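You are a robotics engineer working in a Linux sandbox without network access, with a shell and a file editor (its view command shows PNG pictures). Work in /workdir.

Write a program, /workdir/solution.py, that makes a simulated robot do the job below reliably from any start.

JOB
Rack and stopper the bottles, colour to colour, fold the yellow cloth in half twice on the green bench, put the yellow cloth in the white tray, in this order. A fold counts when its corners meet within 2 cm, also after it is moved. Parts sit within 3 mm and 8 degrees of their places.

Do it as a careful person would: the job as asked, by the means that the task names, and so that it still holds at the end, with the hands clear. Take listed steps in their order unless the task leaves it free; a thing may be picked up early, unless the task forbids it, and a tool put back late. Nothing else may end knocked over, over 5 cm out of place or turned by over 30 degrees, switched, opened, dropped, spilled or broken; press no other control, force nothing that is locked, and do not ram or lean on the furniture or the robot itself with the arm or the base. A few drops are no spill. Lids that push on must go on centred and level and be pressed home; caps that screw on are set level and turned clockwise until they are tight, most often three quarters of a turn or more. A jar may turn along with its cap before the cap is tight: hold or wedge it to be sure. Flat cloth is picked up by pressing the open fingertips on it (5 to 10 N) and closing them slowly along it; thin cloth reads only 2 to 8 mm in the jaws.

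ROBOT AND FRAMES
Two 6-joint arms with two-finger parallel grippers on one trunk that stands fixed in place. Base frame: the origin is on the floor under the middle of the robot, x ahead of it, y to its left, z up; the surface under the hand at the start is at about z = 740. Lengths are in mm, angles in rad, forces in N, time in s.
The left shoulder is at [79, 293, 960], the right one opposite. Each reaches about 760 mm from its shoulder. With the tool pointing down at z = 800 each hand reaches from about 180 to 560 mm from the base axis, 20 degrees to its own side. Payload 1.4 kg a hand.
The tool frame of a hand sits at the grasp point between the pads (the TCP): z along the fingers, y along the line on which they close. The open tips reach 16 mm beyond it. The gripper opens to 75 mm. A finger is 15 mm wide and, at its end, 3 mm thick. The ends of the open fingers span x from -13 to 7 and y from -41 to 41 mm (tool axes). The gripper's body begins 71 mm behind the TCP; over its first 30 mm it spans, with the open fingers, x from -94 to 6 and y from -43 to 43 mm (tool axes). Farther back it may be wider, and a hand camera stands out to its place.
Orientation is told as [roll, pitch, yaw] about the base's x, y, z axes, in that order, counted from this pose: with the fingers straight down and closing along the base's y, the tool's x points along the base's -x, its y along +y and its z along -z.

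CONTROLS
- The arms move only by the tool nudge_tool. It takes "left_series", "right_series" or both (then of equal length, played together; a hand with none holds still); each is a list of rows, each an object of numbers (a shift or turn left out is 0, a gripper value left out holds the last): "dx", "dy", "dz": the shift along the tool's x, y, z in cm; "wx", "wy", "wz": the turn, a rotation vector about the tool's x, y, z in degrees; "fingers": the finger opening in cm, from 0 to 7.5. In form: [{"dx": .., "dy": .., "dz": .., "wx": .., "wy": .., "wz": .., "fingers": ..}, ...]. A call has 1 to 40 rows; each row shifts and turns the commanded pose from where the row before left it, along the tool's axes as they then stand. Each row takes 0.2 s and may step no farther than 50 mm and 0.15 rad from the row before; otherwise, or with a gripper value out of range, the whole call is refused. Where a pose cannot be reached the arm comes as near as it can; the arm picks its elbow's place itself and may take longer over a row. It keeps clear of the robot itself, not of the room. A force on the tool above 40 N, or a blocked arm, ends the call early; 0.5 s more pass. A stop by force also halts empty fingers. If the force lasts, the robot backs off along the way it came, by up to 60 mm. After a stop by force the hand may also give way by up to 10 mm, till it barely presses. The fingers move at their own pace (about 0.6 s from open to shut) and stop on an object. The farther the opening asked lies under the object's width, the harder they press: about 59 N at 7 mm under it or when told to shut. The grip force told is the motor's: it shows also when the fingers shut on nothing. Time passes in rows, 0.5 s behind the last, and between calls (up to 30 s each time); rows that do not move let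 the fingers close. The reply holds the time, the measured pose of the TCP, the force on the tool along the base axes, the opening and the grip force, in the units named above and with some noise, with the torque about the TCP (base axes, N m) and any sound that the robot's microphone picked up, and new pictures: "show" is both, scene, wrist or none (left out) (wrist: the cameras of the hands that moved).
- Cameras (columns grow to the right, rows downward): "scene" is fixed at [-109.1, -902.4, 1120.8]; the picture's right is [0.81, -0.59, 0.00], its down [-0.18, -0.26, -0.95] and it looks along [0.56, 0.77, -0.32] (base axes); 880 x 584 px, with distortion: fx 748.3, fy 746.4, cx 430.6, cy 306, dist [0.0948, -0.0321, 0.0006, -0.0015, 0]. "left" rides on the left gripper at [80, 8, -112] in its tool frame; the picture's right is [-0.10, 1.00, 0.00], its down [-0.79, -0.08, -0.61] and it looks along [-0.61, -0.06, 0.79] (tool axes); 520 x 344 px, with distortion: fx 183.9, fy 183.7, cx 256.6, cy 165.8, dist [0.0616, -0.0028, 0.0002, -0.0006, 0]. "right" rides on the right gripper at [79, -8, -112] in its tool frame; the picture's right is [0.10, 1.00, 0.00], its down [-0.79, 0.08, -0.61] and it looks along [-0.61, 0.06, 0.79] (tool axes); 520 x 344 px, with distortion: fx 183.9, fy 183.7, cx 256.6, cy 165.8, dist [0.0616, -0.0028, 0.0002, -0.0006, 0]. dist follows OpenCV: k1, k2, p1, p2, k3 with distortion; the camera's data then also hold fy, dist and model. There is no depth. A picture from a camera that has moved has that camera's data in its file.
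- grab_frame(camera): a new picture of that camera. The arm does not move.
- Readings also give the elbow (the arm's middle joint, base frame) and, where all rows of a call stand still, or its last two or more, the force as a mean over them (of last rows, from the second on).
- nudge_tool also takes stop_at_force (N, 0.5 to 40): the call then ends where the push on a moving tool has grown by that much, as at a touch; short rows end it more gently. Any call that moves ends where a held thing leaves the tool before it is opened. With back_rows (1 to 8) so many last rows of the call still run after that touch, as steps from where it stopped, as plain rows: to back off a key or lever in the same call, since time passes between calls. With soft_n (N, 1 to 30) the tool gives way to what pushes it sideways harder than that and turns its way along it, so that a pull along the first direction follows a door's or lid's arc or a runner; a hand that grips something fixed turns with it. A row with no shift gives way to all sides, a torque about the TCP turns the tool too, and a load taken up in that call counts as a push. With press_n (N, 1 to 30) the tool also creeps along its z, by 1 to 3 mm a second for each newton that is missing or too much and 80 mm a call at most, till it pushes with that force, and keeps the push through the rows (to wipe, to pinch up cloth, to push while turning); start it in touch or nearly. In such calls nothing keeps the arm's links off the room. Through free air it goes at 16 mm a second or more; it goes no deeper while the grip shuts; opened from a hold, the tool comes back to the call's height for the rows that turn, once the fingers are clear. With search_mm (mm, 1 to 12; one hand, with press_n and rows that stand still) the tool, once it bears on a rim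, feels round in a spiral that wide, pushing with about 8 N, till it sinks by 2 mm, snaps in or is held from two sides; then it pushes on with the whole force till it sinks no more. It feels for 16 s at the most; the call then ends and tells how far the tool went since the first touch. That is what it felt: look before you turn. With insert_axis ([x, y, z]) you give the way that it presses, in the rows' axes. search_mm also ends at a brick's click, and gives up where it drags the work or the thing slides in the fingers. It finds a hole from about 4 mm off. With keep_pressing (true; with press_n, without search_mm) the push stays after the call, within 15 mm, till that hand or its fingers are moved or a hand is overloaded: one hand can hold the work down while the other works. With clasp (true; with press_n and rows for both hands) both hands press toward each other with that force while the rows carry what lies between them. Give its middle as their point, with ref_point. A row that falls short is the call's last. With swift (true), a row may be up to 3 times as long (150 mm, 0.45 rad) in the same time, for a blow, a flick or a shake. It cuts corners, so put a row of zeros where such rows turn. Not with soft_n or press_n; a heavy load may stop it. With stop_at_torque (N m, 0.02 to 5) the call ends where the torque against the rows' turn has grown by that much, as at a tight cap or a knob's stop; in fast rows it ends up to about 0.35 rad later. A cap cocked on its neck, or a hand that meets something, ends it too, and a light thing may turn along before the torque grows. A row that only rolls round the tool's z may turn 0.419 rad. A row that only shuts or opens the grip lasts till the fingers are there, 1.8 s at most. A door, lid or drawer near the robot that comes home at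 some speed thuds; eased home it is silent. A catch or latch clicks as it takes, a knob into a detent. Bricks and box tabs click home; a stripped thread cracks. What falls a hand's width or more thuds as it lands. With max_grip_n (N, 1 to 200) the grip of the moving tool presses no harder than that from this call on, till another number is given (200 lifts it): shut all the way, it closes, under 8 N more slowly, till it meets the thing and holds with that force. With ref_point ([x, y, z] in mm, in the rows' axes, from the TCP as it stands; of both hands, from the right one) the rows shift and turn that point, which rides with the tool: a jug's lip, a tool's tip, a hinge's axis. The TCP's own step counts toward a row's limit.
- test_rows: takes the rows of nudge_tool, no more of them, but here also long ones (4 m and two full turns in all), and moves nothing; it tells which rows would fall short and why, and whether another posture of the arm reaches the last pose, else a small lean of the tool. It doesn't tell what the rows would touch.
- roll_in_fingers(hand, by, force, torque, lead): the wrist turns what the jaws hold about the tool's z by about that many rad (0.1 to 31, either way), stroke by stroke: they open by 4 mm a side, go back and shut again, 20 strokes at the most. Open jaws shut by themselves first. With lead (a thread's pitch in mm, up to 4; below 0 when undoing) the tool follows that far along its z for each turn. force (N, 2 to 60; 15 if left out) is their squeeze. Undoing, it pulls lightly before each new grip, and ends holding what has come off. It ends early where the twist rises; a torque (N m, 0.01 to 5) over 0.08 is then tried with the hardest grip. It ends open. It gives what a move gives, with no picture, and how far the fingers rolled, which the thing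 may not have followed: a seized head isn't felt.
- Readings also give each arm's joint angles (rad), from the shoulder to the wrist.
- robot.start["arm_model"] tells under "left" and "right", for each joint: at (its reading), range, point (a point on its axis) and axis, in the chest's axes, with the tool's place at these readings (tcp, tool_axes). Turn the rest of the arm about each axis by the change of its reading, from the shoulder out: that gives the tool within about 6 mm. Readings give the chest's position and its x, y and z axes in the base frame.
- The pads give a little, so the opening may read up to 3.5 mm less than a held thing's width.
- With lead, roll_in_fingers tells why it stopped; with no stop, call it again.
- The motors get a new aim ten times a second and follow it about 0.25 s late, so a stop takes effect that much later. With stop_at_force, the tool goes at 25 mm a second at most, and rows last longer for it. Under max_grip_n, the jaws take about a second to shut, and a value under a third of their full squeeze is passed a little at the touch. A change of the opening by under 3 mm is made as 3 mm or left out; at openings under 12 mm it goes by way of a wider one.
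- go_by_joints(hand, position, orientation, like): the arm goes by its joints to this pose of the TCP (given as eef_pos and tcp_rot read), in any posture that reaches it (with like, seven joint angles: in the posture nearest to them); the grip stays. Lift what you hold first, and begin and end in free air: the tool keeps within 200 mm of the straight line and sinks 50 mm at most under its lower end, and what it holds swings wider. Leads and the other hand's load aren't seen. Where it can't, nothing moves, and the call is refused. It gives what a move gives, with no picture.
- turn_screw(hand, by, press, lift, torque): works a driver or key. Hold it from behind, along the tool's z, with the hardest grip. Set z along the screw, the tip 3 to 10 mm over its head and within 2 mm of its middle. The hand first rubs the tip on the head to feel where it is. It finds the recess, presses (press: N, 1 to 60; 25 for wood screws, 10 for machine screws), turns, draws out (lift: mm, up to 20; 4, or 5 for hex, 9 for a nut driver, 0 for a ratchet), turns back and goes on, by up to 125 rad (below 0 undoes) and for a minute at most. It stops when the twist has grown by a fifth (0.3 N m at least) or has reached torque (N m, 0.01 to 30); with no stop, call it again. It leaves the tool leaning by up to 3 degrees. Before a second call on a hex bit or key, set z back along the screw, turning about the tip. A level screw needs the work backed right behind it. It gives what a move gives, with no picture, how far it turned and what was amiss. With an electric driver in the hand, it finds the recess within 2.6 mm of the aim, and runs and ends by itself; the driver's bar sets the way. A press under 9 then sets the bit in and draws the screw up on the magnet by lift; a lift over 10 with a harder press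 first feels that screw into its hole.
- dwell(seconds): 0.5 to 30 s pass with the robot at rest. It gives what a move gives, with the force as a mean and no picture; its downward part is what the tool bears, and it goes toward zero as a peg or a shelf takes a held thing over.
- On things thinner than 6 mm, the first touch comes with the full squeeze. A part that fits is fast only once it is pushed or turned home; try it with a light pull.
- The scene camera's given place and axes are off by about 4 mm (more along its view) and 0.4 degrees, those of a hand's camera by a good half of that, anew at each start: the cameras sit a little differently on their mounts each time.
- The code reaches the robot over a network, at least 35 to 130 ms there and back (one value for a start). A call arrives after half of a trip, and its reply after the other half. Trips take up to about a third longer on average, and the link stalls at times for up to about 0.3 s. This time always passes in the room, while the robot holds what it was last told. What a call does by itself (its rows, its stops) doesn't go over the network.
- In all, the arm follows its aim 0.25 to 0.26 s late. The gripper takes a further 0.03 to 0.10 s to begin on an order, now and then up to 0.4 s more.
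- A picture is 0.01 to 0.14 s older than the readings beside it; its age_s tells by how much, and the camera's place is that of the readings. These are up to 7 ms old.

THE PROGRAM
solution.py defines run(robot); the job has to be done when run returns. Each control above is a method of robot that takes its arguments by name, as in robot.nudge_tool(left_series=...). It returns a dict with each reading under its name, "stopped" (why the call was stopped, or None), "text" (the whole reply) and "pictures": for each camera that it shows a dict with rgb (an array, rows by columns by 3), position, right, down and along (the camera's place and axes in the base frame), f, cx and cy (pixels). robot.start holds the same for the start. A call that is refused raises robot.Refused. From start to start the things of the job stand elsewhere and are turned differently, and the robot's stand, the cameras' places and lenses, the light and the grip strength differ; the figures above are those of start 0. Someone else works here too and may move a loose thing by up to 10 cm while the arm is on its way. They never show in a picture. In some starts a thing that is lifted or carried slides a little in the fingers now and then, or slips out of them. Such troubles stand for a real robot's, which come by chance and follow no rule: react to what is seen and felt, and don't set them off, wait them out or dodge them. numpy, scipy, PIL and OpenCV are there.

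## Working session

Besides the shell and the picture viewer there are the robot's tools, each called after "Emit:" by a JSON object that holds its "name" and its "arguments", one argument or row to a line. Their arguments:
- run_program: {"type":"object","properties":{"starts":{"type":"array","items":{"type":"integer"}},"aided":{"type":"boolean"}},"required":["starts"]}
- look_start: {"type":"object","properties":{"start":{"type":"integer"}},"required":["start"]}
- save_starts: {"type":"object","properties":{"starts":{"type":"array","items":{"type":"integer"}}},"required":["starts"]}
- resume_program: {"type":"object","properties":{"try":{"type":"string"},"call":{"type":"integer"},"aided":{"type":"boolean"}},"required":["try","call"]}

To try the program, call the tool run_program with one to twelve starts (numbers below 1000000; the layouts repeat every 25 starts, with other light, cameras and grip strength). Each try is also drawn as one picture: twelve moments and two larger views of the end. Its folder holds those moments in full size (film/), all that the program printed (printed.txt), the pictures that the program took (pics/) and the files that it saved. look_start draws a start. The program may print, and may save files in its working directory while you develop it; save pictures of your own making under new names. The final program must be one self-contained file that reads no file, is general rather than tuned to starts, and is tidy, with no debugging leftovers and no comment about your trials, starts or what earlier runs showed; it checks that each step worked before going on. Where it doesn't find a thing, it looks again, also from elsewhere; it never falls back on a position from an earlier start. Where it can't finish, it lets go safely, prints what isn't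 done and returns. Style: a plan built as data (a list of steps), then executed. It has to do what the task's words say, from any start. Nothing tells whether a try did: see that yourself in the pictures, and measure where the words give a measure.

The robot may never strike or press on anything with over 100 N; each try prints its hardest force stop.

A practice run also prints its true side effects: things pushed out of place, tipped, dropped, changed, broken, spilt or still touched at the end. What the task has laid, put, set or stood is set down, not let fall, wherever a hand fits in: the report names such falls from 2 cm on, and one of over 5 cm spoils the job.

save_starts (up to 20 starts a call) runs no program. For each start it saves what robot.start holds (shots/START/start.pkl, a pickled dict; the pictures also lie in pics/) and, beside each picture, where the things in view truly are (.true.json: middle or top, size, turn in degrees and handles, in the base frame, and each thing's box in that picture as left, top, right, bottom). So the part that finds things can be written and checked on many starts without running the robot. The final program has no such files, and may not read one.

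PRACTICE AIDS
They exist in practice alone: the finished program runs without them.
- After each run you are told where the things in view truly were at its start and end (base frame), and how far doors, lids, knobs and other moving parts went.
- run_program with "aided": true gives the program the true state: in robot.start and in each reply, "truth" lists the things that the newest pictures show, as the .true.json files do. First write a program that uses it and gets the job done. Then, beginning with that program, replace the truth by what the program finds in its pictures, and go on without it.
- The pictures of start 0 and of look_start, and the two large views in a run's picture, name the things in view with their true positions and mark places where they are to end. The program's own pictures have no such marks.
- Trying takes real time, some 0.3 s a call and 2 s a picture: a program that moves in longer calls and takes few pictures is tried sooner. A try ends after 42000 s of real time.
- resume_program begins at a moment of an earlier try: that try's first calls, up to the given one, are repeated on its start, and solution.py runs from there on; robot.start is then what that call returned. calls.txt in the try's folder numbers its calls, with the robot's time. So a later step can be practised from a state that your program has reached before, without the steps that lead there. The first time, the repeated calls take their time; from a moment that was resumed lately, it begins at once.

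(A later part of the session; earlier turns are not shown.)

```bash
cd /workdir/dev; cat m3_world.py m4_motion.py
```

```text
# ---------------------------------------------------------------- the world as estimated

class World:
    """A Kalman filter over the arms' errors and the things' places, fed by the hands' pictures."""

    EDGE_NOISE = 0.45

    def __init__(self, arms):
        self.arms = arms
        self.things = {thing.name: thing for thing in
                       [Thing(kind, colour) for kind in ("ring", "bottle", "stopper") for colour in COLOURS]
                       + [Thing("tray", "white")]}
        self.corners = [Thing("corner", name) for name in DIAGONALS]
        landmarks = list(self.things.values()) + self.corners
        self.state = np.concatenate([arm.error for arm in arms.values()] + [thing.place for thing in landmarks])
        self.cover = np.eye(len(self.state))
        self.slots, start = {}, 0
        for arm in arms.values():
            slot = self.slots[arm] = np.arange(start, start + len(arm.error))
            arm.error = self.state[start:slot[-1] + 1]
            self.cover[slot, slot] = arm.SPREAD ** 2
            start += len(slot)
        for thing in landmarks:
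            self.slots[thing] = np.arange(start, start + 4)
            thing.place = self.state[start:start + 4]
            start += 4
        self.last = {arm: arm.read for arm in arms.values()}
        self.mounted = set()
        self.cloth_edge = self.flat_size = self.ridge_width = None
        self.forget_cloth()

    def __getitem__(self, name):
        return self.things[name]

    def put(self, thing, place, spread, height_spread=0.3):
        """Forget what was known of a thing's place and assume this one."""
        slot = self.slots[thing]
        thing.place[:len(place)] = place
        self.cover[slot, :] = self.cover[:, slot] = 0
        self.cover[slot, slot] = np.square([spread, spread, height_spread, 0.3])
        thing.known = True

    def unseat(self, thing):
        """The thing is not where it was put; it may be anywhere near."""
        if thing.seat is not None:
            thing.seat.guest, thing.seat = None, None
            self.put(thing, np.r_[thing.foot[:2], BENCH + TRAY_FLOOR], 15, 2.0)

    def age(self, arm):
        """The play in an arm changes as it moves; things may creep a little."""
        way = gap(self.last[arm], arm.read)
        self.last[arm] = arm.read
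        kept = 0.99 * np.exp(-(np.linalg.norm(way[:3]) + 200 * np.linalg.norm(way[3:])) / 120)
        slot = self.slots[arm][arm.SLACK]
        self.state[slot] *= kept
        self.cover[slot, :] *= kept
        self.cover[:, slot] *= kept
        self.cover[slot, slot] += (1 - kept ** 2) * arm.SPREAD[arm.SLACK] ** 2
        for thing in list(self.things.values()) + self.corners:
            slot = self.slots[thing][:2]
            self.cover[slot, slot] += (0.1 if thing.seat is None else 0.3) ** 2

    @staticmethod
    def camera(arm, view, error=None):
        mount = (arm.error if error is None else error)[arm.MOUNT]
        return arm.truly(arm.q, error) @ shifted(inverse(arm.read) @ view.given, mount[:3], mount[3:])

    def slopes(self, arm, place_of):
        """How a pose that depends on the arm's errors changes with the state."""
        here, slopes = place_of(arm.error), np.zeros((6, len(self.state)))
        for k, spread in enumerate(arm.SPREAD):
            error = arm.error.copy()
            error[k] += 0.01 * spread
            slopes[:, self.slots[arm][k]] = gap(here, place_of(error)) / (0.01 * spread)
        return slopes

    @staticmethod
    def pixel_slopes(view, points, normals):
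        """How the pixels of these points move along the normals as the points move."""
        pixels = view.project(points)
        return np.column_stack([np.sum((view.project(points + 0.01 * axis) - pixels) * normals, 1) / 0.01
                                for axis in np.eye(3)])

    def linearise(self, view, camera_slopes, thing, local, pixels, normals):
        points = apply(thing.frame, local)
        pull = self.pixel_slopes(view, points, normals)
        slopes = -np.c_[pull, np.cross(points - view.eye, pull)] @ camera_slopes
        slopes[:, self.slots[thing]] += np.c_[pull, np.cross(points - thing.foot, pull)[:, 2]]
        return slopes, np.sum((pixels - view.project(points)) * normals, 1)

    def correct(self, prior, slopes, misses, noise):
        """One Gauss-Newton step from the prior state; returns the covariance that it leaves."""
        slopes, misses = slopes / noise[:, None], misses / noise
        cover = np.linalg.solve(np.eye(len(prior)) + self.cover @ slopes.T @ slopes, self.cover)
        self.state[:] = prior + cover @ slopes.T @ (misses + slopes @ (self.state - prior))
        return (cover + cover.T) / 2

    def touch(self, arm, point, height, noise=1.0):
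        """Take in that this point of the tool rests at a known height."""
        self.age(arm)
        slopes = self.slopes(arm, lambda error: arm.truly(arm.q, error) @ pose(point))[2:3]
        miss = np.array([height - apply(arm.pose, point)[2]])
        self.cover = self.correct(self.state.copy(), slopes, miss, np.array([noise]))

    def outline(self, view, thing, frame=None):
        """The thing's outline in the base frame, without what other things hide."""
        frame = thing.frame if frame is None else frame
        local, inward = thing.outline(apply(inverse(frame), view.eye))
        points = apply(frame, local)
        clear = np.ones(len(points), bool)
        for other in self.things.values():
            if other is not thing and other.known and not other.held and other is not thing.seat:
                clear &= ~other.hides(points, view.eye)
        for arm in self.arms.values():
            if arm.load and arm.load.thing is not thing:
                clear &= ~arm.load.thing.hides(points, view.eye, arm.pose @ arm.load.frame)
        return points[clear], inward[clear] @ frame[:3, :3].T

    def search_near(self, view, thing, reach):
        """The best place near the one assumed, its score, and what share of the outline is in sight."""
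        points, inward = self.outline(view, thing)
        shown = np.sum(view.shows(view.project(points)))
        if shown < (10 if thing.kind == "stopper" else 18):
            return thing.place, 0.0, 0.0
        shifts = grid(reach, max(1.0, reach / 12))
        scores = match(view, thing, points, inward, shifts, 0.8 * shown / len(points))
        best = np.argmax(scores - 0.1 * np.linalg.norm(shifts, axis=1) / reach)
        whole = len(thing.outline(apply(inverse(thing.frame), view.eye))[0])
        return thing.place + np.r_[shifts[best], 0], scores[best], shown / whole

    def search_all(self, view, thing):
        """The best place anywhere on the bench, and its score."""
        rows, columns = np.nonzero((view.shares[thing.colour] > 0.6) & (view.hidden == 0))
        best = (thing.place.copy(), 0.0)
        if len(rows) < 8:
            return best
        spots = view.on_plane(np.c_[columns, rows], thing.place[2] + thing.LEVEL[thing.kind])[:, :2]
        spots = spots[in_work_area(spots)]
        tray = thing.kind == "tray"
        spots = spots[np.linalg.norm(spots - view.eye[:2], axis=1) < 450]
        if thing.known:
            spots = spots[np.linalg.norm(spots - thing.place[:2], axis=1) < (330 if tray else 160)]
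        cells, counts = np.unique(np.round(spots / (70 if tray else 30)), axis=0, return_counts=True)
        shifts = grid(36, 4) if tray else grid(30, 1.5)
        for cell in cells[counts >= (60 if tray else 4)]:
            for angle in np.radians(np.arange(-90, 90, 6)) if tray else [0.0]:
                frame = pose(np.r_[cell * (70 if tray else 30), thing.place[2]], turn(UP * angle))
                local, inward = thing.outline(apply(inverse(frame), view.eye))
                pick = slice(None, None, 1 if thing.kind == "stopper" else 2)
                scores = match(view, thing, apply(frame, local[pick]), inward[pick] @ frame[:3, :3].T, shifts)
                for other in self.things.values():
                    rides = thing.kind == "ring" and other.seat is not None
                    if other is not thing and other.known and not (other.held or rides) and other.colour == thing.colour:
                        apart = other.SOLIDS[other.kind][0][0] + thing.SOLIDS[thing.kind][0][0] + 6
                        scores[np.linalg.norm((frame[:3, 3] + shifts - other.foot)[:, :2], axis=1) < apart] = 0
                frame = shifted(frame, shifts[scores.argmax()])
                if scores.max() > best[1] and (not tray or filled(view, frame)):
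                    best = np.r_[frame[:3, 3], angle], scores.max()
        return best

    def sight(self, view, thing, camera_slopes):
        """Where the picture roughly shows the thing, or None; a thing that was moved is placed anew."""
        if thing.known:
            spot = apply(thing.frame, [[0, 0, thing.LEVEL[thing.kind]]] * 2)
            pull = self.pixel_slopes(view, spot, np.eye(2))
            slopes = self.linearise(view, camera_slopes, thing, spot - thing.foot, np.zeros((2, 2)), np.eye(2))[0]
            slopes = np.linalg.pinv(pull[:, :2], 1e-3) @ slopes
            doubt = np.sqrt(np.linalg.eigvalsh(slopes @ self.cover @ slopes.T)[-1])
            place, score, in_sight = self.search_near(view, thing, np.clip(3 * doubt + 2, 4, 45))
            if score > 0.45:
                return place
            if in_sight < 0.6 or thing.seat is not None:
                return None
        if thing.kind in ("bottle", "stopper") and not self[thing.colour + " ring"].known:
            return None
        place, score = self.search_all(view, thing)
        if score < 0.62:
            return None
        moved = thing.known and thing.kind in ("bottle", "stopper")
        thing.sightings = 0
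        self.put(thing, place, 100, 2.0 if moved else 0.3)
        while thing.guest:
            thing = thing.guest
            self.put(thing, np.r_[place[:2], thing.place[2]], 3)
        return place

    def observe(self, arm, picture, kinds=("ring", "bottle", "stopper")):
        """Take in a picture of this arm's camera and return its view."""
        self.age(arm)
        view = View(picture)
        if arm not in self.mounted and arm.width > 70:
            self.find_mount(arm, view)
        view.camera = self.camera(arm, view)
        view.hide_gripper(arm.pose, arm.width)
        for other in self.arms.values():
            if other is not arm:
                view.hide_gripper(other.pose, other.width, 6)
        camera_slopes = self.slopes(arm, lambda error: self.camera(arm, view, error))
        sighted = {}
        for thing in self.things.values():
            thing.seen = False
            place = self.sight(view, thing, camera_slopes) if thing.kind in kinds and not thing.held else None
            if place is not None:
                level = np.array([[0, 0, thing.LEVEL[thing.kind]]] * 2)
                sighted[thing] = level, view.project(level + place[:3]), np.eye(2)
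        prior, cover = self.state.copy(), self.cover
        for reaches in ((0, 0), (0, 0), (3, 9), (2, 5), (1.5, 3), (1.5, 2)):
            rows = []
            for thing, rough in sighted.items():
                reach = reaches[thing.kind == "tray"]
                marks = self.marks(view, thing, reach) if reach else rough
                thing.seen = marks is not None
                if thing.seen:
                    slopes, misses = self.linearise(view, camera_slopes, thing, *marks)
                    noise = self.EDGE_NOISE * np.hypot(1, 4 * misses / reach) if reach else np.full(2, 1.5)
                    rows.append((slopes, misses, noise * (1.5 if thing.kind == "tray" else 1)))
            if not rows:
                self.state[:], cover = prior, self.cover
                break
            slopes, misses, noise = (np.concatenate(part) for part in zip(*rows))
            cover = self.correct(prior, slopes, misses, noise)
            view.camera = self.camera(arm, view)
        self.cover = cover
        view.camera = self.camera(arm, view)
        for thing in sighted:
            thing.sightings += thing.seen
        if "corner" in kinds:
            self.find_corners(arm, view, camera_slopes)
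        if arm.load:
            self.find_load(arm, view)
        return view

    def forget_cloth(self, heights=(2, 2, 2, 2)):
        """The cloth has been handled: its corners lie elsewhere, about this high over the bench."""
        for corner, height in zip(self.corners, heights):
            corner.known, corner.sightings, corner.place[2] = False, 0, BENCH + height
            corner.rest = height

    @property
    def cloth(self):
        """The x and y of the cloth's corners: near right, far right, far left, near left."""
        return np.array([corner.place[:2] for corner in self.corners])

    @property
    def cloth_known(self):
        return all(corner.known for corner in self.corners)

    def find_corners(self, arm, view, camera_slopes):
        """Take in the corners of the cloth that the picture shows; if it was moved, start anew."""
        rim, own = view.cloth_rim()
        found = {}
        for corner, diagonal in zip(self.corners, DIAGONALS.values()):
            pixel = view.cloth_corner(rim, own, diagonal) if len(rim) else None
            corner.seen = pixel is not None
            if corner.seen:
                found[corner] = pixel

        def rows(corner):
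            slopes, misses = self.linearise(view, camera_slopes, corner, np.zeros((2, 3)), found[corner], np.eye(2))
            blur = (0.4 + 0.15 * corner.rest) * view.focal[0] / np.linalg.norm(corner.foot - view.eye)
            return slopes, misses, np.full(2, np.hypot(0.5, blur))

        for corner in found:
            if corner.known:
                slopes, misses, noise = rows(corner)
                if misses @ np.linalg.solve(slopes @ self.cover @ slopes.T + np.diag(noise ** 2), misses) > 30:
                    self.forget_cloth([each.rest for each in self.corners])
        for corner, pixel in found.items():
            if not corner.known:
                self.put(corner, view.on_plane([pixel], BENCH + corner.rest)[0], 100, 1.5 + 0.4 * corner.rest)
            corner.sightings += 1
        prior, cover = self.state.copy(), self.cover
        for _ in range(3 if found else 0):
            cover = self.correct(prior, *(np.concatenate(part) for part in zip(*map(rows, found))))
            view.camera = self.camera(arm, view)
        self.cover = cover

    def find_mount(self, arm, view):
        """Tell from the fingertips in its picture how the camera sits on the hand."""
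        prior, slot = self.state.copy(), self.slots[arm][arm.MOUNT]
        for reach in (6.0, 4.0, 2.0, 1.5):
            view.camera = inverse(arm.pose) @ self.camera(arm, view)
            points, inward = finger_outline(arm.width, view.eye)
            pixels, normals, good = view.edges("black", points, inward, reach)
            pull = self.pixel_slopes(view, points, normals)
            slopes = np.zeros((len(points), len(prior)))
            slopes[:, slot] = -np.c_[pull, np.cross(points - view.eye, pull)]
            misses = np.sum((pixels - view.project(points)) * normals, 1)
            noise = np.where(good, 0.4, 1e3) * np.sqrt(1 + (misses / (0.4 * reach)) ** 2)
            cover = self.correct(prior, slopes, misses, noise)
        if np.mean(good & (np.abs(misses) < 0.5)) > 0.8:
            self.cover = cover
            self.mounted.add(arm)
        else:
            self.state[:] = prior

    def find_load(self, arm, view):
        """Measure how the held thing sits in the fingers; it may have slid."""
        load, tool = arm.load, arm.pose
        thing, middle = load.thing, UP * load.thing.LEVEL[load.thing.kind]
        centred, best = load.frame @ pose(middle), None
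        shifts = grid(12, 0.75)[:, [0, 2, 1]]
        for swing in np.radians([0, -8, 8, -16, 16, -25, 25]):
            frame = shifted(centred, 0, [0, swing, 0])
            points, inward = self.outline(view, thing, tool @ frame @ pose(-middle))
            if len(points):
                scores = match(view, thing, points, inward, shifts @ tool[:3, :3].T)
                scores -= 0.012 * np.linalg.norm(shifts, axis=1) + 0.4 * abs(swing)
                if best is None or scores.max() > best[0]:
                    best = scores.max(), shifted(frame, shifts[scores.argmax()])
        load.seen = load.slid = False
        if best is None or best[0] < 0.25:
            return
        downward = np.r_[tool[2, :3] * [1, 0, 1], 0, 0, 0]
        loose = np.diag(np.square([1, 0.3, 1, 0.005, 0.08, 0.005])) + 4 ** 2 * np.outer(downward, downward)
        for cover in (load.cover + 1e-4 * loose, load.cover + loose):
            frame = best[1]
            for reach in (2.5, 1.5, 1.5, 1.5):
                marks = self.marks(view, thing, reach, tool @ frame @ pose(-middle))
                if marks is None:
                    break
                points = apply(tool @ frame, marks[0] - middle)
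                pull = self.pixel_slopes(view, points, marks[2]) @ tool[:3, :3]
                slopes = np.c_[pull, np.cross((marks[0] - middle) @ frame[:3, :3].T, pull)]
                misses = np.sum((marks[1] - view.project(points)) * marks[2], 1)
                noise = self.EDGE_NOISE * np.sqrt(1 + (misses / (0.25 * reach)) ** 2)
                weighted = slopes / noise[:, None]
                after = np.linalg.inv(np.linalg.inv(cover) + weighted.T @ weighted)
                change = after @ weighted.T @ ((misses + slopes @ gap(centred, frame)) / noise)
                frame = shifted(centred, change[:3], change[3:])
            load.seen = marks is not None
            if load.seen and (load.slid or change @ np.linalg.solve(cover, change) < 9):
                load.frame, load.cover = frame @ pose(-middle), after + np.diag(np.square([0.15] * 3 + [0.003] * 3))
                return
            load.slid = True

    def marks(self, view, thing, reach, frame=None):
        """The edges found for a thing: points in its frame, pixels and normals; None if too few."""
        frame = thing.frame if frame is None else frame
        points, inward = self.outline(view, thing, frame)
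        shown = view.shows(view.project(points))
        if shown.sum() < 6:
            return None
        pixels, normals, good = view.edges(thing.colour, points[shown], inward[shown], reach)
        if good.sum() < max(6, 0.45 * shown.sum()):
            return None
        return apply(inverse(frame), points[shown][good]), pixels[good], normals[good]


# ---------------------------------------------------------------- moving and looking

class Cell:
    """The robot with its two arms and what it knows of the bench."""

    def __init__(self, robot):
        self.robot = robot
        self.arms = {side: Arm(side, robot.start) for side in SIDES}
        self.left, self.right = self.arms["left"], self.arms["right"]
        self.world = World(self.arms)
        self.reply = robot.start

    def send(self, rows, **options):
        """Play the rows of each arm to their end."""
        try:
            self.reply = self.robot.nudge_tool(**{arm.side + "_series": series for arm, series in rows.items()},
                                               **options)
        except self.robot.Refused as refusal:
            for arm in rows:
                arm.command = arm.accepted
            raise Trouble(f"a move was refused ({refusal})") from refusal
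        for arm in self.arms.values():
            arm.take(self.reply)
        astray = any(np.linalg.norm(gap(arm.read, arm.command)[:3]) > 60 + 3 * arm.push for arm in rows)
        failure = self.reply["stopped"] or (astray or "out of reach" in self.reply["text"]) and "a move fell short"
        for arm in rows:
            if failure:
                arm.command, arm.lead, arm.adrift = arm.read, np.zeros(6), True
                arm.push = arm.push_wanted = 0.0
            arm.accepted = arm.command
        if failure:
            raise Trouble(failure)

    def glide(self, paths, fingers=None, free=True, **options):
        """Lead the tools along paths of equal length, one pose to a row."""
        plans = {arm: arm.plan(path) for arm, path in paths.items()}
        starts = {arm: arm.q for arm in paths}
        count = len(next(iter(paths.values())))
        for first in range(0, count, 40):
            rows = {}
            for arm, (postures, leads) in plans.items():
                rows[arm] = arm.rows_to(postures[first:first + 40], leads[first:first + 40])
                arm.lead = leads[first + len(rows[arm]) - 1]
                if fingers is not None:
                    rows[arm][0]["fingers"] = fingers / 10
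            self.send(rows, **options)
        for arm, (postures, _) in plans.items():
            if free:
                arm.learn(postures[-1] - (postures[-4] if count > 3 else starts[arm]))

    def move_both(self, goals, step=30.0, rows=None, **options):
        rows = rows or max(len(line(arm.pose, goal, step)) for arm, goal in goals.items())
        self.glide({arm: line(arm.pose, goal, rows=rows) for arm, goal in goals.items()}, **options)

    def park(self, *arms):
        """Lift these hands and take them to their own sides, out of the way."""
        for arm in arms:
            self.rise(arm, BENCH + 170)
        self.move_both({arm: pose([arm.base[0] + 250, 1.05 * arm.base[1], BENCH + 200], aim(15, 0)) for arm in arms},
                       step=40, fingers=75)

    def move(self, arm, *goals, step=30.0, **options):
        path = [arm.pose]
        for goal in goals:
            path += line(path[-1], goal, step)
        self.glide({arm: path[1:]}, **options)

    def land(self, arm, goal, lift=18.0):
        """Come down on a pose by the same way every time, so that the joints trail alike."""
        aside = 5 * np.cross(UP, unit((goal[:3, 3] - arm.base) * [1, 1, 0]))
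        self.move(arm, shifted(goal, UP * lift + aside), shifted(goal, UP * lift * 0.6), goal, step=9, free=False)
        self.steady(arm)

    def steady(self, arm):
        """Take the strain off the joints, so that they do not creep on."""
        arm.lead = arm.lag.mean(0)
        self.send({arm: arm.rows_to([arm.q], [arm.lead])})

    def grip(self, arms, opening, rows=2, **options):
        self.send({arm: [{"fingers": opening / 10}] + [{}] * rows for arm in arms}, **options)

    def look(self, arm, kinds=("ring", "bottle", "stopper")):
        return self.look_both([arm], kinds)[0]

    def look_both(self, arms, kinds):
        self.send({arm: [{}] for arm in arms}, show="wrist")
        return [self.world.observe(arm, self.reply["pictures"][arm.side], kinds) for arm in arms]

    def push(self, arms, force):
        """Press down with this force from where the tools are."""
        for arm in arms:
            arm.push_wanted = force
        count = 3 + int(max(abs(force - arm.push) for arm in arms) / 4)
        self.send({arm: arm.rows_to([arm.q] * count, [arm.lead] * count) for arm in arms})

    def trace(self, stations, step=10.0, **options):
        """Lead the tools at an even pace through stations, each a pose for every arm."""
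        paths = {arm: [arm.pose] for arm in stations[0]}
        for station in stations:
            ways = {arm: gap(paths[arm][-1], goal) for arm, goal in station.items()}
            length = max(max(np.linalg.norm(way[:3]), 200 * np.linalg.norm(way[3:])) for way in ways.values())
            shares = np.linspace(0, 1, max(2, int(np.ceil(length / step))) + 1)[1:]
            for arm, way in ways.items():
                paths[arm] += [shifted(paths[arm][-1], share * way[:3], share * way[3:]) for share in shares]
        self.glide({arm: path[1:] for arm, path in paths.items()}, **options)

    def rise(self, arm, height, **options):
        """Go up to this height of the tool, if it is lower; at full reach, draw back on the way."""
        goal = shifted(arm.pose, UP * (height - arm.pose[2, 3]))
        if arm.pose[2, 3] < height - 3:
            outward = unit((goal[:3, 3] - arm.base) * [1, 1, 0])
            for _ in range(8):
                if arm.room(goal) < 10:
                    goal = shifted(goal, -5 * outward, 0.06 * np.cross(outward, UP))
            self.move(arm, goal, **options)
```

```bash
cd /workdir/dev; cat m5_bottles.py m7_plan.py hooks.py; cat c.sh s.sh r.sh
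```

```text
# ---------------------------------------------------------------- bottles and stoppers

CAMERA_PLACE, CAMERA_RADIUS = np.array([80.0, 0.0, -112.0]), 24.0
PAD = np.array([0.0, 0.0, 9.0])
SEATS = {"bottle": "ring", "stopper": "bottle"}


class Handling(NamedTuple):
    """How a kind of part is held, carried and seated; heights are those over its foot, or of its foot."""
    grasp_height: float
    width: float
    squeeze: float
    carry_height: float
    depth: float
    pushes: tuple


HANDLING = {"bottle": Handling(29.0, 2 * BOTTLE_RADIUS, 30, BENCH + 64, RING_TOP - RING_FLOOR, (5,)),
            "stopper": Handling(25.0, 2 * HEAD_RADIUS, 55, BENCH + 112, HEAD_LOW, (20, 28))}


def survey(cell, wanted):
    """Look over the bench from one place after another until the wanted things are found."""
    arm = cell.left
    stations = [(400, 260), (460, 200), (460, 340), (390, 400), (390, 120), (470, 130), (330, 200), (430, 30)]
    cell.rise(arm, BENCH + 170)
    for thing in wanted:
        thing.sightings = 0
    for _ in range(2):
        for x, y in stations:
            cell.move(arm, pose([x, y, BENCH + 185], aim(22, arm.heading_to([x, y]))), fingers=None if arm.load else 75)
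            cell.look(arm)
            if all(thing.sightings >= 2 for thing in wanted):
                return
        missing = [thing for thing in wanted if not thing.sightings]
        if not missing:
            return
        for thing in missing:
            thing.known = False
    raise Trouble("cannot find the " + ", ".join(thing.name for thing in missing))


def parts(world):
    return [thing for thing in world.things.values() if thing.kind != "tray"]


def find_parts(cell):
    cell.park(cell.left, cell.right)
    survey(cell, parts(cell.world))


def clearance(world, tool, width, spared):
    """How far the camera, its stalk and the fingers stay from the standing things."""
    balls = [(CAMERA_PLACE, CAMERA_RADIUS), ((45, 0, -112), 12), ((10, 0, -100), 12)]
    for side in (-1, 1):
        balls += [((0, side * (width / 2 + 2), 10), 6), ((-8, side * (width / 2 + 4), -12), 12),
                  ((-8, side * (width / 2 + 10), -42), 15), ((-35, side * (width / 2 + 5), -45), 15)]
    centres, radii = apply(tool, [ball[0] for ball in balls]), np.array([ball[1] for ball in balls])
    least = 100.0
    for thing in world.things.values():
        if thing.known and not thing.held and thing not in spared:
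            for radius, top in thing.SOLIDS[thing.kind]:
                across = np.linalg.norm((centres - thing.foot)[:, :2], axis=1) - radius
                above = centres[:, 2] - thing.foot[2] - top
                least = min(least, np.min(np.hypot(np.maximum(across, 0), np.maximum(above, 0)) - radii))
    return least


def best_hold(cell, arm, thing, opening):
    """Tool axes to take a standing thing: in reach, clear of the rest, and steep."""
    spot, choices = thing.foot + UP * HANDLING[thing.kind].grasp_height, []
    for swing in (0, -15, 15, -30, 30, -45, 45, -60, 60):
        for tilt in range(5, 50, 5):
            axes = aim(tilt, arm.heading_to(spot) + swing)
            tool = pose(spot - axes @ PAD, axes)
            free = clearance(cell.world, tool, opening, [thing, thing.seat])
            choices.append((tilt + 0.2 * abs(swing) + 3 * max(0, 14 - free), tool))
    for _, tool in sorted(choices, key=lambda choice: choice[0]):
        if min(arm.room(tool), arm.room(shifted(tool, UP * 75))) > 12:
            return tool[:3, :3]
    raise Trouble(f"the {thing.name} is out of reach")


def home_in(cell, arm, goal_for, point, tolerance, landings=10):
    """Land on a goal and look, aiming off by the last miss each time; yields whenever the point is close."""
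    aimed, misses = shifted(goal_for(), UP * 2), 0
    for landing in range(landings):
        posture = arm.joints_for(aimed)[0]
        cell.land(arm, aimed)
        cell.look(arm)
        miss = apply(goal_for(), point) - apply(arm.pose, point)
        print("RESULT miss", landing, miss.round(1), rel(arm))
        offset = apply(arm.truly(posture), point) + (0.6 if landing else 0.8) * miss - apply(goal_for(), point)
        if np.linalg.norm(miss * [1, 1, 0.4]) < tolerance * (1 + 0.12 * misses):
            misses = 0
            yield
        else:
            misses += 1
        aimed = shifted(goal_for(), offset)


def fits(arm, thing):
    """Whether the fingers' opening is that of a good hold on the thing."""
    return -4 < arm.width - HANDLING[thing.kind].width < 0.8


def take(cell, thing):
    """Take a standing bottle or stopper between the pads."""
    arm, handling = cell.left, HANDLING[thing.kind]
    opening, hover = handling.width + 22, max(BENCH + 140, thing.foot[2] + 90)

    def grasp(rise=0.0):
        return pose(thing.foot + UP * (handling.grasp_height + rise) - axes @ PAD, axes)

    for _ in range(5):
        axes, aimed = best_hold(cell, arm, thing, opening), thing.foot
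        cell.rise(arm, hover)
        back = unit(axes[:, 0] * [1, 1, 0]) * 25
        cell.move(arm, shifted(grasp(), back + UP * (hover - grasp()[2, 3])), fingers=opening)
        cell.look(arm)
        if not thing.seen:
            survey(cell, [thing])
        elif np.linalg.norm(thing.foot - aimed) < 8:
            aimed = thing.foot
            cell.move(arm, grasp(55 if thing.kind == "bottle" else 35), step=20)
            cell.look(arm)
            if thing.seen and np.linalg.norm(thing.foot - aimed) < 4:
                break
    else:
        raise Trouble(f"cannot get over the {thing.name}")

    def goal():
        if np.linalg.norm(thing.foot - aimed) > 9:
            raise Trouble(f"the {thing.name} has moved")
        return grasp()

    for _ in home_in(cell, arm, goal, PAD, 1.7):
        if thing.seen:
            break
    else:
        raise Trouble(f"cannot set the fingers round the {thing.name}")
    cell.grip([arm], 0, rows=5, max_grip_n=handling.squeeze)
    if not fits(arm, thing):
        raise Trouble(f"the fingers read {arm.width:.0f} mm on the {thing.name}")
    frame = inverse(arm.pose) @ thing.frame
    frame[1, 3] -= apply(frame, UP * handling.grasp_height)[1]
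    arm.load, thing.held = Load(thing, frame), True
    cell.look(arm)


def upright_at(arm, foot, heading):
    """The tool's pose that puts the held thing upright with its foot here."""
    if not fits(arm, arm.load.thing):
        raise Trouble(f"the {arm.load.thing.name} slipped")
    axis = arm.load.frame[:3, 2]
    axes = aim(np.degrees(np.arctan2(-axis[0], -axis[2])), heading)
    axes = turn(np.cross(axes @ axis, UP)) @ axes
    return pose(foot - axes @ arm.load.frame[:3, 3], axes)


def held_foot(arm):
    return apply(arm.pose, arm.load.frame[:3, 3])


def mouth_of(seat):
    return seat.foot + UP * (RING_TOP if seat.kind == "ring" else BOTTLE_TOP)


def carry_to(cell, seat):
    """Lift the held thing and bring it over its seat, wherever that has got to."""
    arm = cell.left
    height = HANDLING[arm.load.thing.kind].carry_height
    cell.move(arm, shifted(arm.pose, UP * 16), step=6)
    cell.rise(arm, arm.pose[2, 3] + height - held_foot(arm)[2], step=20)
    for _ in range(4):
        aimed = np.r_[seat.foot[:2], height]
        over = upright_at(arm, aimed, arm.heading_to(aimed))
        side = np.clip((held_foot(arm) - aimed) * [1, 0, 0], -55, 55)
        cell.move(arm, shifted(over, side), over, step=22)
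        cell.look(arm)
        if not (seat.seen or seat.seat and seat.seat.seen):
            survey(cell, [seat])
        elif np.linalg.norm((seat.foot - aimed)[:2]) < 10:
            return
    raise Trouble(f"cannot get over the {seat.name}")


def lower_into(cell, seat):
    """Line the held thing up by sight and lower it; where it meets the rim, feel farther or nearer."""
    arm, load = cell.left, cell.left.load
    heading, offsets = arm.heading_to(seat.foot), [0, 0, 1.5, -1.5, 0, 3, -3, 4.5, -4.5]

    def goal():
        return upright_at(arm, mouth_of(seat) + np.r_[offsets[0] * toward(heading), 3], heading)

    def sunk():
        return mouth_of(seat)[2] - held_foot(arm)[2]

    for _ in home_in(cell, arm, goal, load.frame[:3, 3], 0.9, 26):
        cell.move(arm, shifted(arm.pose, UP * (sunk() - 11)), step=3, free=False)
        if load.thing.kind == "stopper":
            cell.push([arm], 11)
        cell.look(arm)
        print("RESULT sunk", sunk(), (mouth_of(seat) - held_foot(arm)).round(1), rel(arm), arm.force)
        if sunk() > 3 and fits(arm, load.thing):
            return
        # The camera tells distance poorly; the rim's height tells it better.
        sight = unit(apply(load.frame, UP * load.thing.LEVEL[load.thing.kind]) - CAMERA_PLACE)
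        load.frame[:3, 3] += sight * np.clip(0.7 * sunk() / min(arm.pose[2, :3] @ sight, -0.4), -2.5, 2.5)
        cell.push([arm], 0)
        cell.move(arm, shifted(arm.pose, UP * 8), step=4)
        offsets.append(offsets.pop(0))
    raise Trouble(f"the {load.thing.name} does not go in")


def release(cell, foot, height_spread):
    """Open the fingers and draw them clear of the thing, which now stands here."""
    arm, thing = cell.left, cell.left.load.thing
    if arm.push:
        cell.push([arm], 0)
    cell.steady(arm)
    cell.grip([arm], HANDLING[thing.kind].width + 16, rows=3)
    arm.load, thing.held = None, False
    cell.world.put(thing, foot, 1.0, height_spread)
    cell.move(arm, shifted(arm.pose, UP * 10), step=5)
    cell.look(arm)
    cell.rise(arm, BENCH + 150, step=20)


def press_home(cell, seat, extra=0):
    """Push the held thing to the bottom of its seat and let it go."""
    arm, thing = cell.left, cell.left.load.thing
    handling = HANDLING[thing.kind]
    home = mouth_of(seat) - UP * handling.depth
    if thing.kind == "bottle":
        cell.move(arm, shifted(arm.pose, UP * (home[2] - 3 - held_foot(arm)[2])), step=4, free=False)
    for force in handling.pushes:
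        cell.push([arm], force + extra)
    short = max(held_foot(arm)[2] - home[2], 0)
    print("RESULT short", short, rel(arm), arm.force)
    if thing.kind == "bottle" and short > 6:
        raise Trouble(f"the {thing.name} sticks in its ring")
    thing.seat, seat.guest = seat, thing
    release(cell, home + UP * (thing.kind == "stopper") * short, 2.0 if thing.kind == "stopper" else 0.3)


def standing_out(thing):
    """How far a seated thing stands over the bottom of its seat."""
    return thing.foot[2] - mouth_of(thing.seat)[2] + HANDLING[thing.kind].depth


def fit(cell, name):
    """Put a bottle in the ring, or a stopper in the bottle, of its colour."""
    thing = cell.world[name]
    seat = cell.world[f"{thing.colour} {SEATS[thing.kind]}"]
    if not (thing.known and seat.known):
        survey(cell, [thing, seat])
    if thing.seat is None:
        take(cell, thing)
        carry_to(cell, seat)
        lower_into(cell, seat)
        press_home(cell, seat)
    if thing.kind == "stopper" and standing_out(thing) > 2.2:
        take(cell, thing)
        press_home(cell, seat, extra=3)


def check_fit(cell, name):
    """The thing must be seen standing in its seat."""
    arm, thing = cell.left, cell.world[name]
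    if thing.seat is None:
        raise Trouble(f"the {thing.name} is not in its place yet")
    for back, aside in ((0, 0), (20, -25), (0, 25)):
        if not thing.seen:
            spot = np.r_[thing.foot[:2] + [-back, aside], BENCH + 160]
            cell.move(arm, pose(spot, aim(15, arm.heading_to(spot))), fingers=75)
            cell.look(arm)
    print("RESULT released", name, thing.seen, thing.foot - thing.seat.foot, rel(arm, thing))
    if not thing.seen or np.linalg.norm((thing.foot - thing.seat.foot)[:2]) > 6:
        cell.world.unseat(thing)
        raise Trouble(f"the {thing.name} is not in its place")
    if standing_out(thing) > 4:
        raise Trouble(f"the {thing.name} is not pressed home")


def set_down(cell):
    """Stand the held thing on the bench in front of the rack."""
    arm, world = cell.left, cell.world
    height = max(held_foot(arm)[2], HANDLING[arm.load.thing.kind].carry_height)
    spot = np.r_[world["blue ring"].foot[:2] - [90, 0], BENCH]
    heading = arm.heading_to(spot)
    cell.rise(arm, arm.pose[2, 3] + height - held_foot(arm)[2], step=12)
    cell.move(arm, upright_at(arm, np.r_[spot[:2], height], heading), upright_at(arm, spot + UP * 12, heading), step=20)
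    cell.move(arm, upright_at(arm, spot - UP * 4, heading), step=4, free=False)
    release(cell, np.r_[held_foot(arm)[:2], BENCH], 0.3)


# ---------------------------------------------------------------- the job

class Step(NamedTuple):
    name: str
    act: Callable
    check: Callable
    about: tuple = ()
    tries: int = 4


def check_parts_found(cell):
    if not all(thing.known for thing in parts(cell.world)):
        raise Trouble("not all parts were found")


PLAN = [
    Step("find the rack, the bottles and the stoppers", find_parts, check_parts_found, tries=2),
    *[Step(f"rack the {colour} bottle", fit, check_fit, (f"{colour} bottle",), 6) for colour in COLOURS],
    *[Step(f"stopper the {colour} bottle", fit, check_fit, (f"{colour} stopper",), 6) for colour in COLOURS],
    Step("find the cloth and the tray", find_cloth_and_tray, check_flat, tries=2),
    Step("fold the cloth in half", fold_lengthwise, check_halved),
    Step("fold the cloth in half again", fold_across, check_quartered),
    Step("put the cloth in the white tray", lay_in_tray, check_in_tray),
]


def let_go(cell):
    """Set down what the fingers hold, open them and lift the hands clear."""
    for arm in cell.arms.values():
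        if arm.push:
            cell.push([arm], 0)
    arm = cell.left
    if arm.load and fits(arm, arm.load.thing):
        set_down(cell)
    if arm.load:
        thing, fallen = arm.load.thing, np.r_[held_foot(arm)[:2], BENCH + TRAY_FLOOR]
        arm.load, thing.held = None, False
        cell.world.unseat(thing)
        cell.world.put(thing, fallen, 15, 2.0)
    for arm in cell.arms.values():
        if arm.pose[2, 3] < BENCH + 165:
            cell.grip([arm], min(arm.width + 22, 75))
            cell.rise(arm, BENCH + 170, step=15)


def attempt(cell, action, step):
    """Run a step's action or its check; after trouble, say so and let go. True if there was none."""
    try:
        action(cell, *step.about)
        return True
    except Trouble as trouble:
        print(f"Trying to {step.name}: {trouble}.")
    for _ in range(3):
        with suppress(Trouble):
            let_go(cell)
            break
    return False


def carry_out(cell, step):
    """Do a step until its check finds it done; True if it is."""
    for _ in range(step.tries):
        attempt(cell, step.act, step)
        if attempt(cell, step.check, step):
            return True
    return False


def run(robot):
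    cell, left_to_do = Cell(robot), list(PLAN)
    while left_to_do and carry_out(cell, left_to_do[0]):
        left_to_do.pop(0)
    with suppress(Trouble):
        cell.park(cell.left, cell.right)
    print("Not done: " + "; ".join(step.name for step in left_to_do) + "." if left_to_do else "The job is done.")
< truncated lines 375-379 >
...t_printoptions(suppress=True, linewidth=220, precision=1)
LOG = []; T0 = time.time()
def _caller():
    f = sys._getframe(2); names = []
    while f and len(names) < 5:
        n = f.f_code.co_name
        if n not in ('send', 'glide', '_send', '<listcomp>', 'run', 'main', '_observe') and not n.startswith('_'): names.append('%s:%d' % (n, f.f_lineno) if names else n)
        if n == 'run': break
        f = f.f_back
    return '<'.join(names[:3])
PAR = globals().get('PAR', {}); TRUE = {}; VERBOSE = [True]
def truth_list(r):
    t = r.get('truth') or []
    if isinstance(t, dict): t = [x for v in t.values() for x in (v if isinstance(v, list) else [v])]
    return [x for x in t if isinstance(x, dict) and 'name' in x]
def true_corners():
    t = TRUE['cloth']; return np.array(t['own_corners'], float)
def spread():
    if 'cloth' not in TRUE: return ''
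    C = true_corners(); return 'at %s rel %s FAR %.0f' % (C[3].astype(int), str((C - C[3])[:3].astype(int).tolist()).replace(' ', ''), max(np.linalg.norm(a - b) for a in C for b in C))
def rel(arm, thing=None):
    thing = thing or (arm.load and arm.load.thing)
    if not thing or 'bottle rack' not in TRUE: return ''
    t = TRUE.get(thing.colour + (' density bottle' if thing.kind == 'bottle' else ' stopper'))
    if t is None: return ''
    if thing.kind == 'bottle':
        r = TRUE['bottle rack']; a = np.radians(r['yaw'] + 90); k = ['black', 'blue', 'red'].index(thing.colour) - 1
        to = np.array(r['centre']) + turn([0, 0, a]) @ [5, 72 * k, 13]
    else: to = np.array(TRUE[thing.colour + ' density bottle']['centre']) + [0, 0, 39]
    return 'TRUE %s tilt %s' % (to - np.r_[t['centre'][:2], t['foot_top_z'][0]], t.get('tilt'))
def snap(cell, *arms):
    cell.send({arm: [{}] for arm in arms}, show='both'); freeze(cell)
_send0 = Cell.send
NCALL = [0]
def _send(self, rows, **o):
    NCALL[0] += 1
    failed = None
    try: _send0(self, rows, **o)
    except Trouble as t: failed = t; print('TROUBLE', str(t)[:150])
    r = self.reply
    s = '#%d %.0fs %s' % (NCALL[0], r['time'], _caller())
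    for a in rows:
        z = a.pose[:3, 2]
        s += ' %s%s t%.0f w%.1f F%s' % (a.side[0].upper(), a.pose[:3, 3], np.degrees(np.arccos(-z[2])), a.width, a.force.round())
        if a.load: s += ' foot%s' % held_foot(a)
    if r['stopped']: s += ' STOPPED ' + str(r['stopped'])
    extra = [l for l in r['text'].split('\n') if not l.startswith(('left_', 'right_', 'time', 'chest', 'left joints', 'right joints'))]
    print(s, ' | '.join(extra)[:300])
    for t in truth_list(r):
        old = TRUE.get(t['name']); TRUE[t['name']] = t
        if old and 'centre' in t and t['name'] != 'yellow cloth' and not any(a.load and a.load.thing.name == t['name'].replace('density ', '') for a in self.arms.values()):
            if np.linalg.norm(np.subtract(t['centre'], old['centre'])) > 2.5: print('   MOVED', t['name'], old['centre'], t['centre'], t.get('yaw'), t.get('tilt'))
    for t in truth_list(r):
        if t['name'] == 'yellow cloth':
            TRUE['cloth'] = t
            key = 'own_corners'
            line_ = '   CLOTH %s %s' % (np.array(t[key]).round().astype(int).tolist(), {k: v for k, v in t.items() if k not in (key, 'name', 'box', 'boxes', 'seen in')} if VERBOSE[0] else '')
            if line_ != TRUE.get('last'): print(line_[:600])
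            TRUE['last'] = line_; VERBOSE[0] = False; break
    LOG.append(('send', NCALL[0], {k: v for k, v in r.items() if k != 'pictures'}, {a.side: (a.pose, a.command) for a in self.arms.values()}, r.get('pictures', {}) if o.get('show') == 'both' else {}))
    freeze(self)
    if failed: raise failed
Cell.send = _send
_observe0 = World.observe
def _all(o): return dict(o.things, **{c.name: c for c in o.corners})
def _plain(o):
    return dict(extra=(o.cloth_edge, o.flat_size, o.ridge_width), state=o.state.copy(), cover=o.cover.copy(), mounted=[a.side for a in o.mounted], last={a.side: v for a, v in o.last.items()},
        things={n: {k: (v.name if isinstance(v, Thing) else copy.deepcopy(v)) for k, v in vars(t).items() if k != 'place'} for n, t in _all(o).items()},
        arms={s: dict(q=a.q, read=a.read, width=a.width, load=a.load and (a.load.thing.name, a.load.frame.copy(), a.load.cover.copy())) for s, a in o.arms.items()})
def _observe(self, arm, picture, *a, **k):
    LOG.append(('look', NCALL[0], arm.side, picture, _plain(self), a))
    before = arm.pose; v = _observe0(self, arm, picture, *a, **k); g = gap(before, arm.pose)
    print('   seen', ''.join('X' if t.seen else '.' for t in self.things.values()), ' '.join(('%s%s' % ('*' * c.seen, (c.foot - [0, 0, BENCH]).round().astype(int))) if c.known else '-' for c in self.corners) if a and 'corner' in a[0] else '', 'corr', g[:3], np.degrees(g[3:]),
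          ('load %s%s %s ax %s' % (arm.load.seen, ' SLID' * arm.load.slid, arm.load.frame[:3, 3], np.degrees((arm.pose @ arm.load.frame)[:2, 2]))) if arm.load else '')
    return v
World.observe = _observe
FROZEN = {}
def freeze(cell):
    d = _plain(cell.world)
    d['armvars'] = {s: copy.deepcopy({k: v for k, v in vars(a).items() if k not in ('error', 'load')}) for s, a in cell.arms.items()}
    d['true'] = dict(TRUE); d['n'] = NCALL[0]
    FROZEN[NCALL[0]] = d
def thaw(robot):
    import base64, zlib
    p, start = pickle.loads(zlib.decompress(base64.b64decode(SNAPSHOT)))
    class R0: pass
    r0 = R0(); r0.start = start; cell = Cell(r0); cell.robot = robot; cell.reply = robot.start; W = cell.world; arms = cell.arms
    W.cloth_edge, W.flat_size, W.ridge_width = (*p['extra'], 2.1)[:3]
    W.state[:] = p['state']; W.cover = p['cover'].copy(); W.mounted = {arms[s] for s in p['mounted']}; W.last = {arms[s]: v for s, v in p['last'].items()}
    for n, d in p['things'].items():
        for k, v in d.items(): setattr(_all(W)[n], k, W[v] if k in ('seat', 'guest') and v else v)
    for s, a in arms.items():
        vars(a).update(p['armvars'][s]); d = p['arms'][s]
        if d['load']: a.load = Load(W[d['load'][0]], d['load'][1].copy()); a.load.cover = d['load'][2].copy()
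    TRUE.update(p['true']); NCALL[0] = p['n']; LOG[0] = ('start', 0, start)
    return cell
for _name in ('glide', 'grip', 'look_both'):
    def _wrap(f):
        def _g(self, *a, **k):
            freeze(self); r = f(self, *a, **k); freeze(self); return r
        return _g
    setattr(Cell, _name, _wrap(getattr(Cell, _name)))
_carry0 = carry_out
def carry_out(cell, step):
    print('=====', step.name); return _carry0(cell, step)
def go_on(cell, first, last=None):
    for step in PLAN[first:last]:
        if not carry_out(cell, step): print('FAILED'); return
def run(robot):
    LOG.append(('start', 0, robot.start))
    try: main(robot)
    except Exception: traceback.print_exc(file=sys.stdout)
    finally:
        pickle.dump(LOG, open('log.pkl', 'wb')); pickle.dump(FROZEN, open('frozen.pkl', 'wb')); print('real time %.0f' % (time.time() - T0))
        print('\n' * 3000)
#!/bin/bash
# one line per start for cloth runs
python3 - "$@" <<'P'
import sys,glob,re
for r in sys.argv[1:]:
  for d in sorted(glob.glob('/workdir/runs/%s*'%r), key=lambda d:int(d.split('start')[1])):
    t=open(d+'/printed.txt').read().replace('np.float64',''); o=[d.split('/')[-1].replace('_start','/')]
    m=re.search(r'RESULT (\{.*\})',t); o.append(m.group(1).replace("'",'').replace(' ','') if m else '')
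    for m in re.finditer(r'RESULT half.*rel \[\[(-?\d+),(-?\d+),.*?\],\[(-?\d+),(-?\d+),.*?\],\[(-?\d+),(-?\d+)',t):
        v=list(map(int,m.groups())); o.append('f1 R%d,%d L%d,%d'%(v[2]-v[0],v[3]-v[1],v[4],v[5]))
    for m in re.finditer(r'RESULT (pinch 2|loose \d+) \[\[(\S+), (\S+)\], \[(\S+), (\S+)\]\] (\S+)',t): o.append('%s %.0f,%.0f'%('p2' if m[1][0]=='p' else 'l'+m[1][6:],(float(m[2])+float(m[4]))/2,(float(m[3])-float(m[5]))/2)+(' w'+m[6] if m[1][0]=='p' else ''))
    for k in ('quarter','scoop','end'):
        for m in re.finditer(r'RESULT %s(.*)rel (\S+) FAR (\d+)'%k,t):
            o.append('%s %s'%(k[0].upper(),m[3])+(' '+re.sub(r',-?\d+\]',']',m[2])[1:-1] if k!='scoop' else '')+(' h%.0f'%float(re.search(r'\] (\S+) at',m[1])[1]) if k=='quarter' else ''))
    o+= [l[:110] for l in t.split('\n') if re.search('^Trying|Error|^Not done|FAILED|MOVED',l)][:5]
    print(' | '.join(o))
P
#!/bin/bash
# short summary of runs
for r in "$@"; do for d in /workdir/runs/${r}*; do echo "-- $(basename $d) landings $(grep -c 'RESULT miss' $d/printed.txt) descents $(grep -c 'RESULT sunk' $d/printed.txt) out $(grep 'released.*stopper' $d/printed.txt | sed -E 's/.*(True|False) \[[^]]* ([0-9.]+) *\].*/\2/' | tr '\n' ' ') $(grep 'real time' $d/printed.txt)"
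grep -E "^Trying|Error|^Not done|FAILED|MOVED|RESULT (${G:-half|pinch 2|quarter|scoop|end})" $d/printed.txt | sed 's/RESULT //; s/np.float64//g; s/\([0-9]\.[0-9]\)[0-9]*/\1/g; s/  */ /g' | cut -c1-${W:-150} | head -${N:-22}; done; done
#!/bin/bash
for r in "$@"; do for d in /workdir/runs/${r}*; do echo "-- $(basename $d)"; grep -E "${G:-=====|RESULT|TROUBLE|Error|Trouble|STOPPED}" $d/printed.txt | sed 's/np.float64//g; s/\([0-9]\.[0-9]\)[0-9]*/\1/g' | cut -c1-${W:-200}; done; done
```

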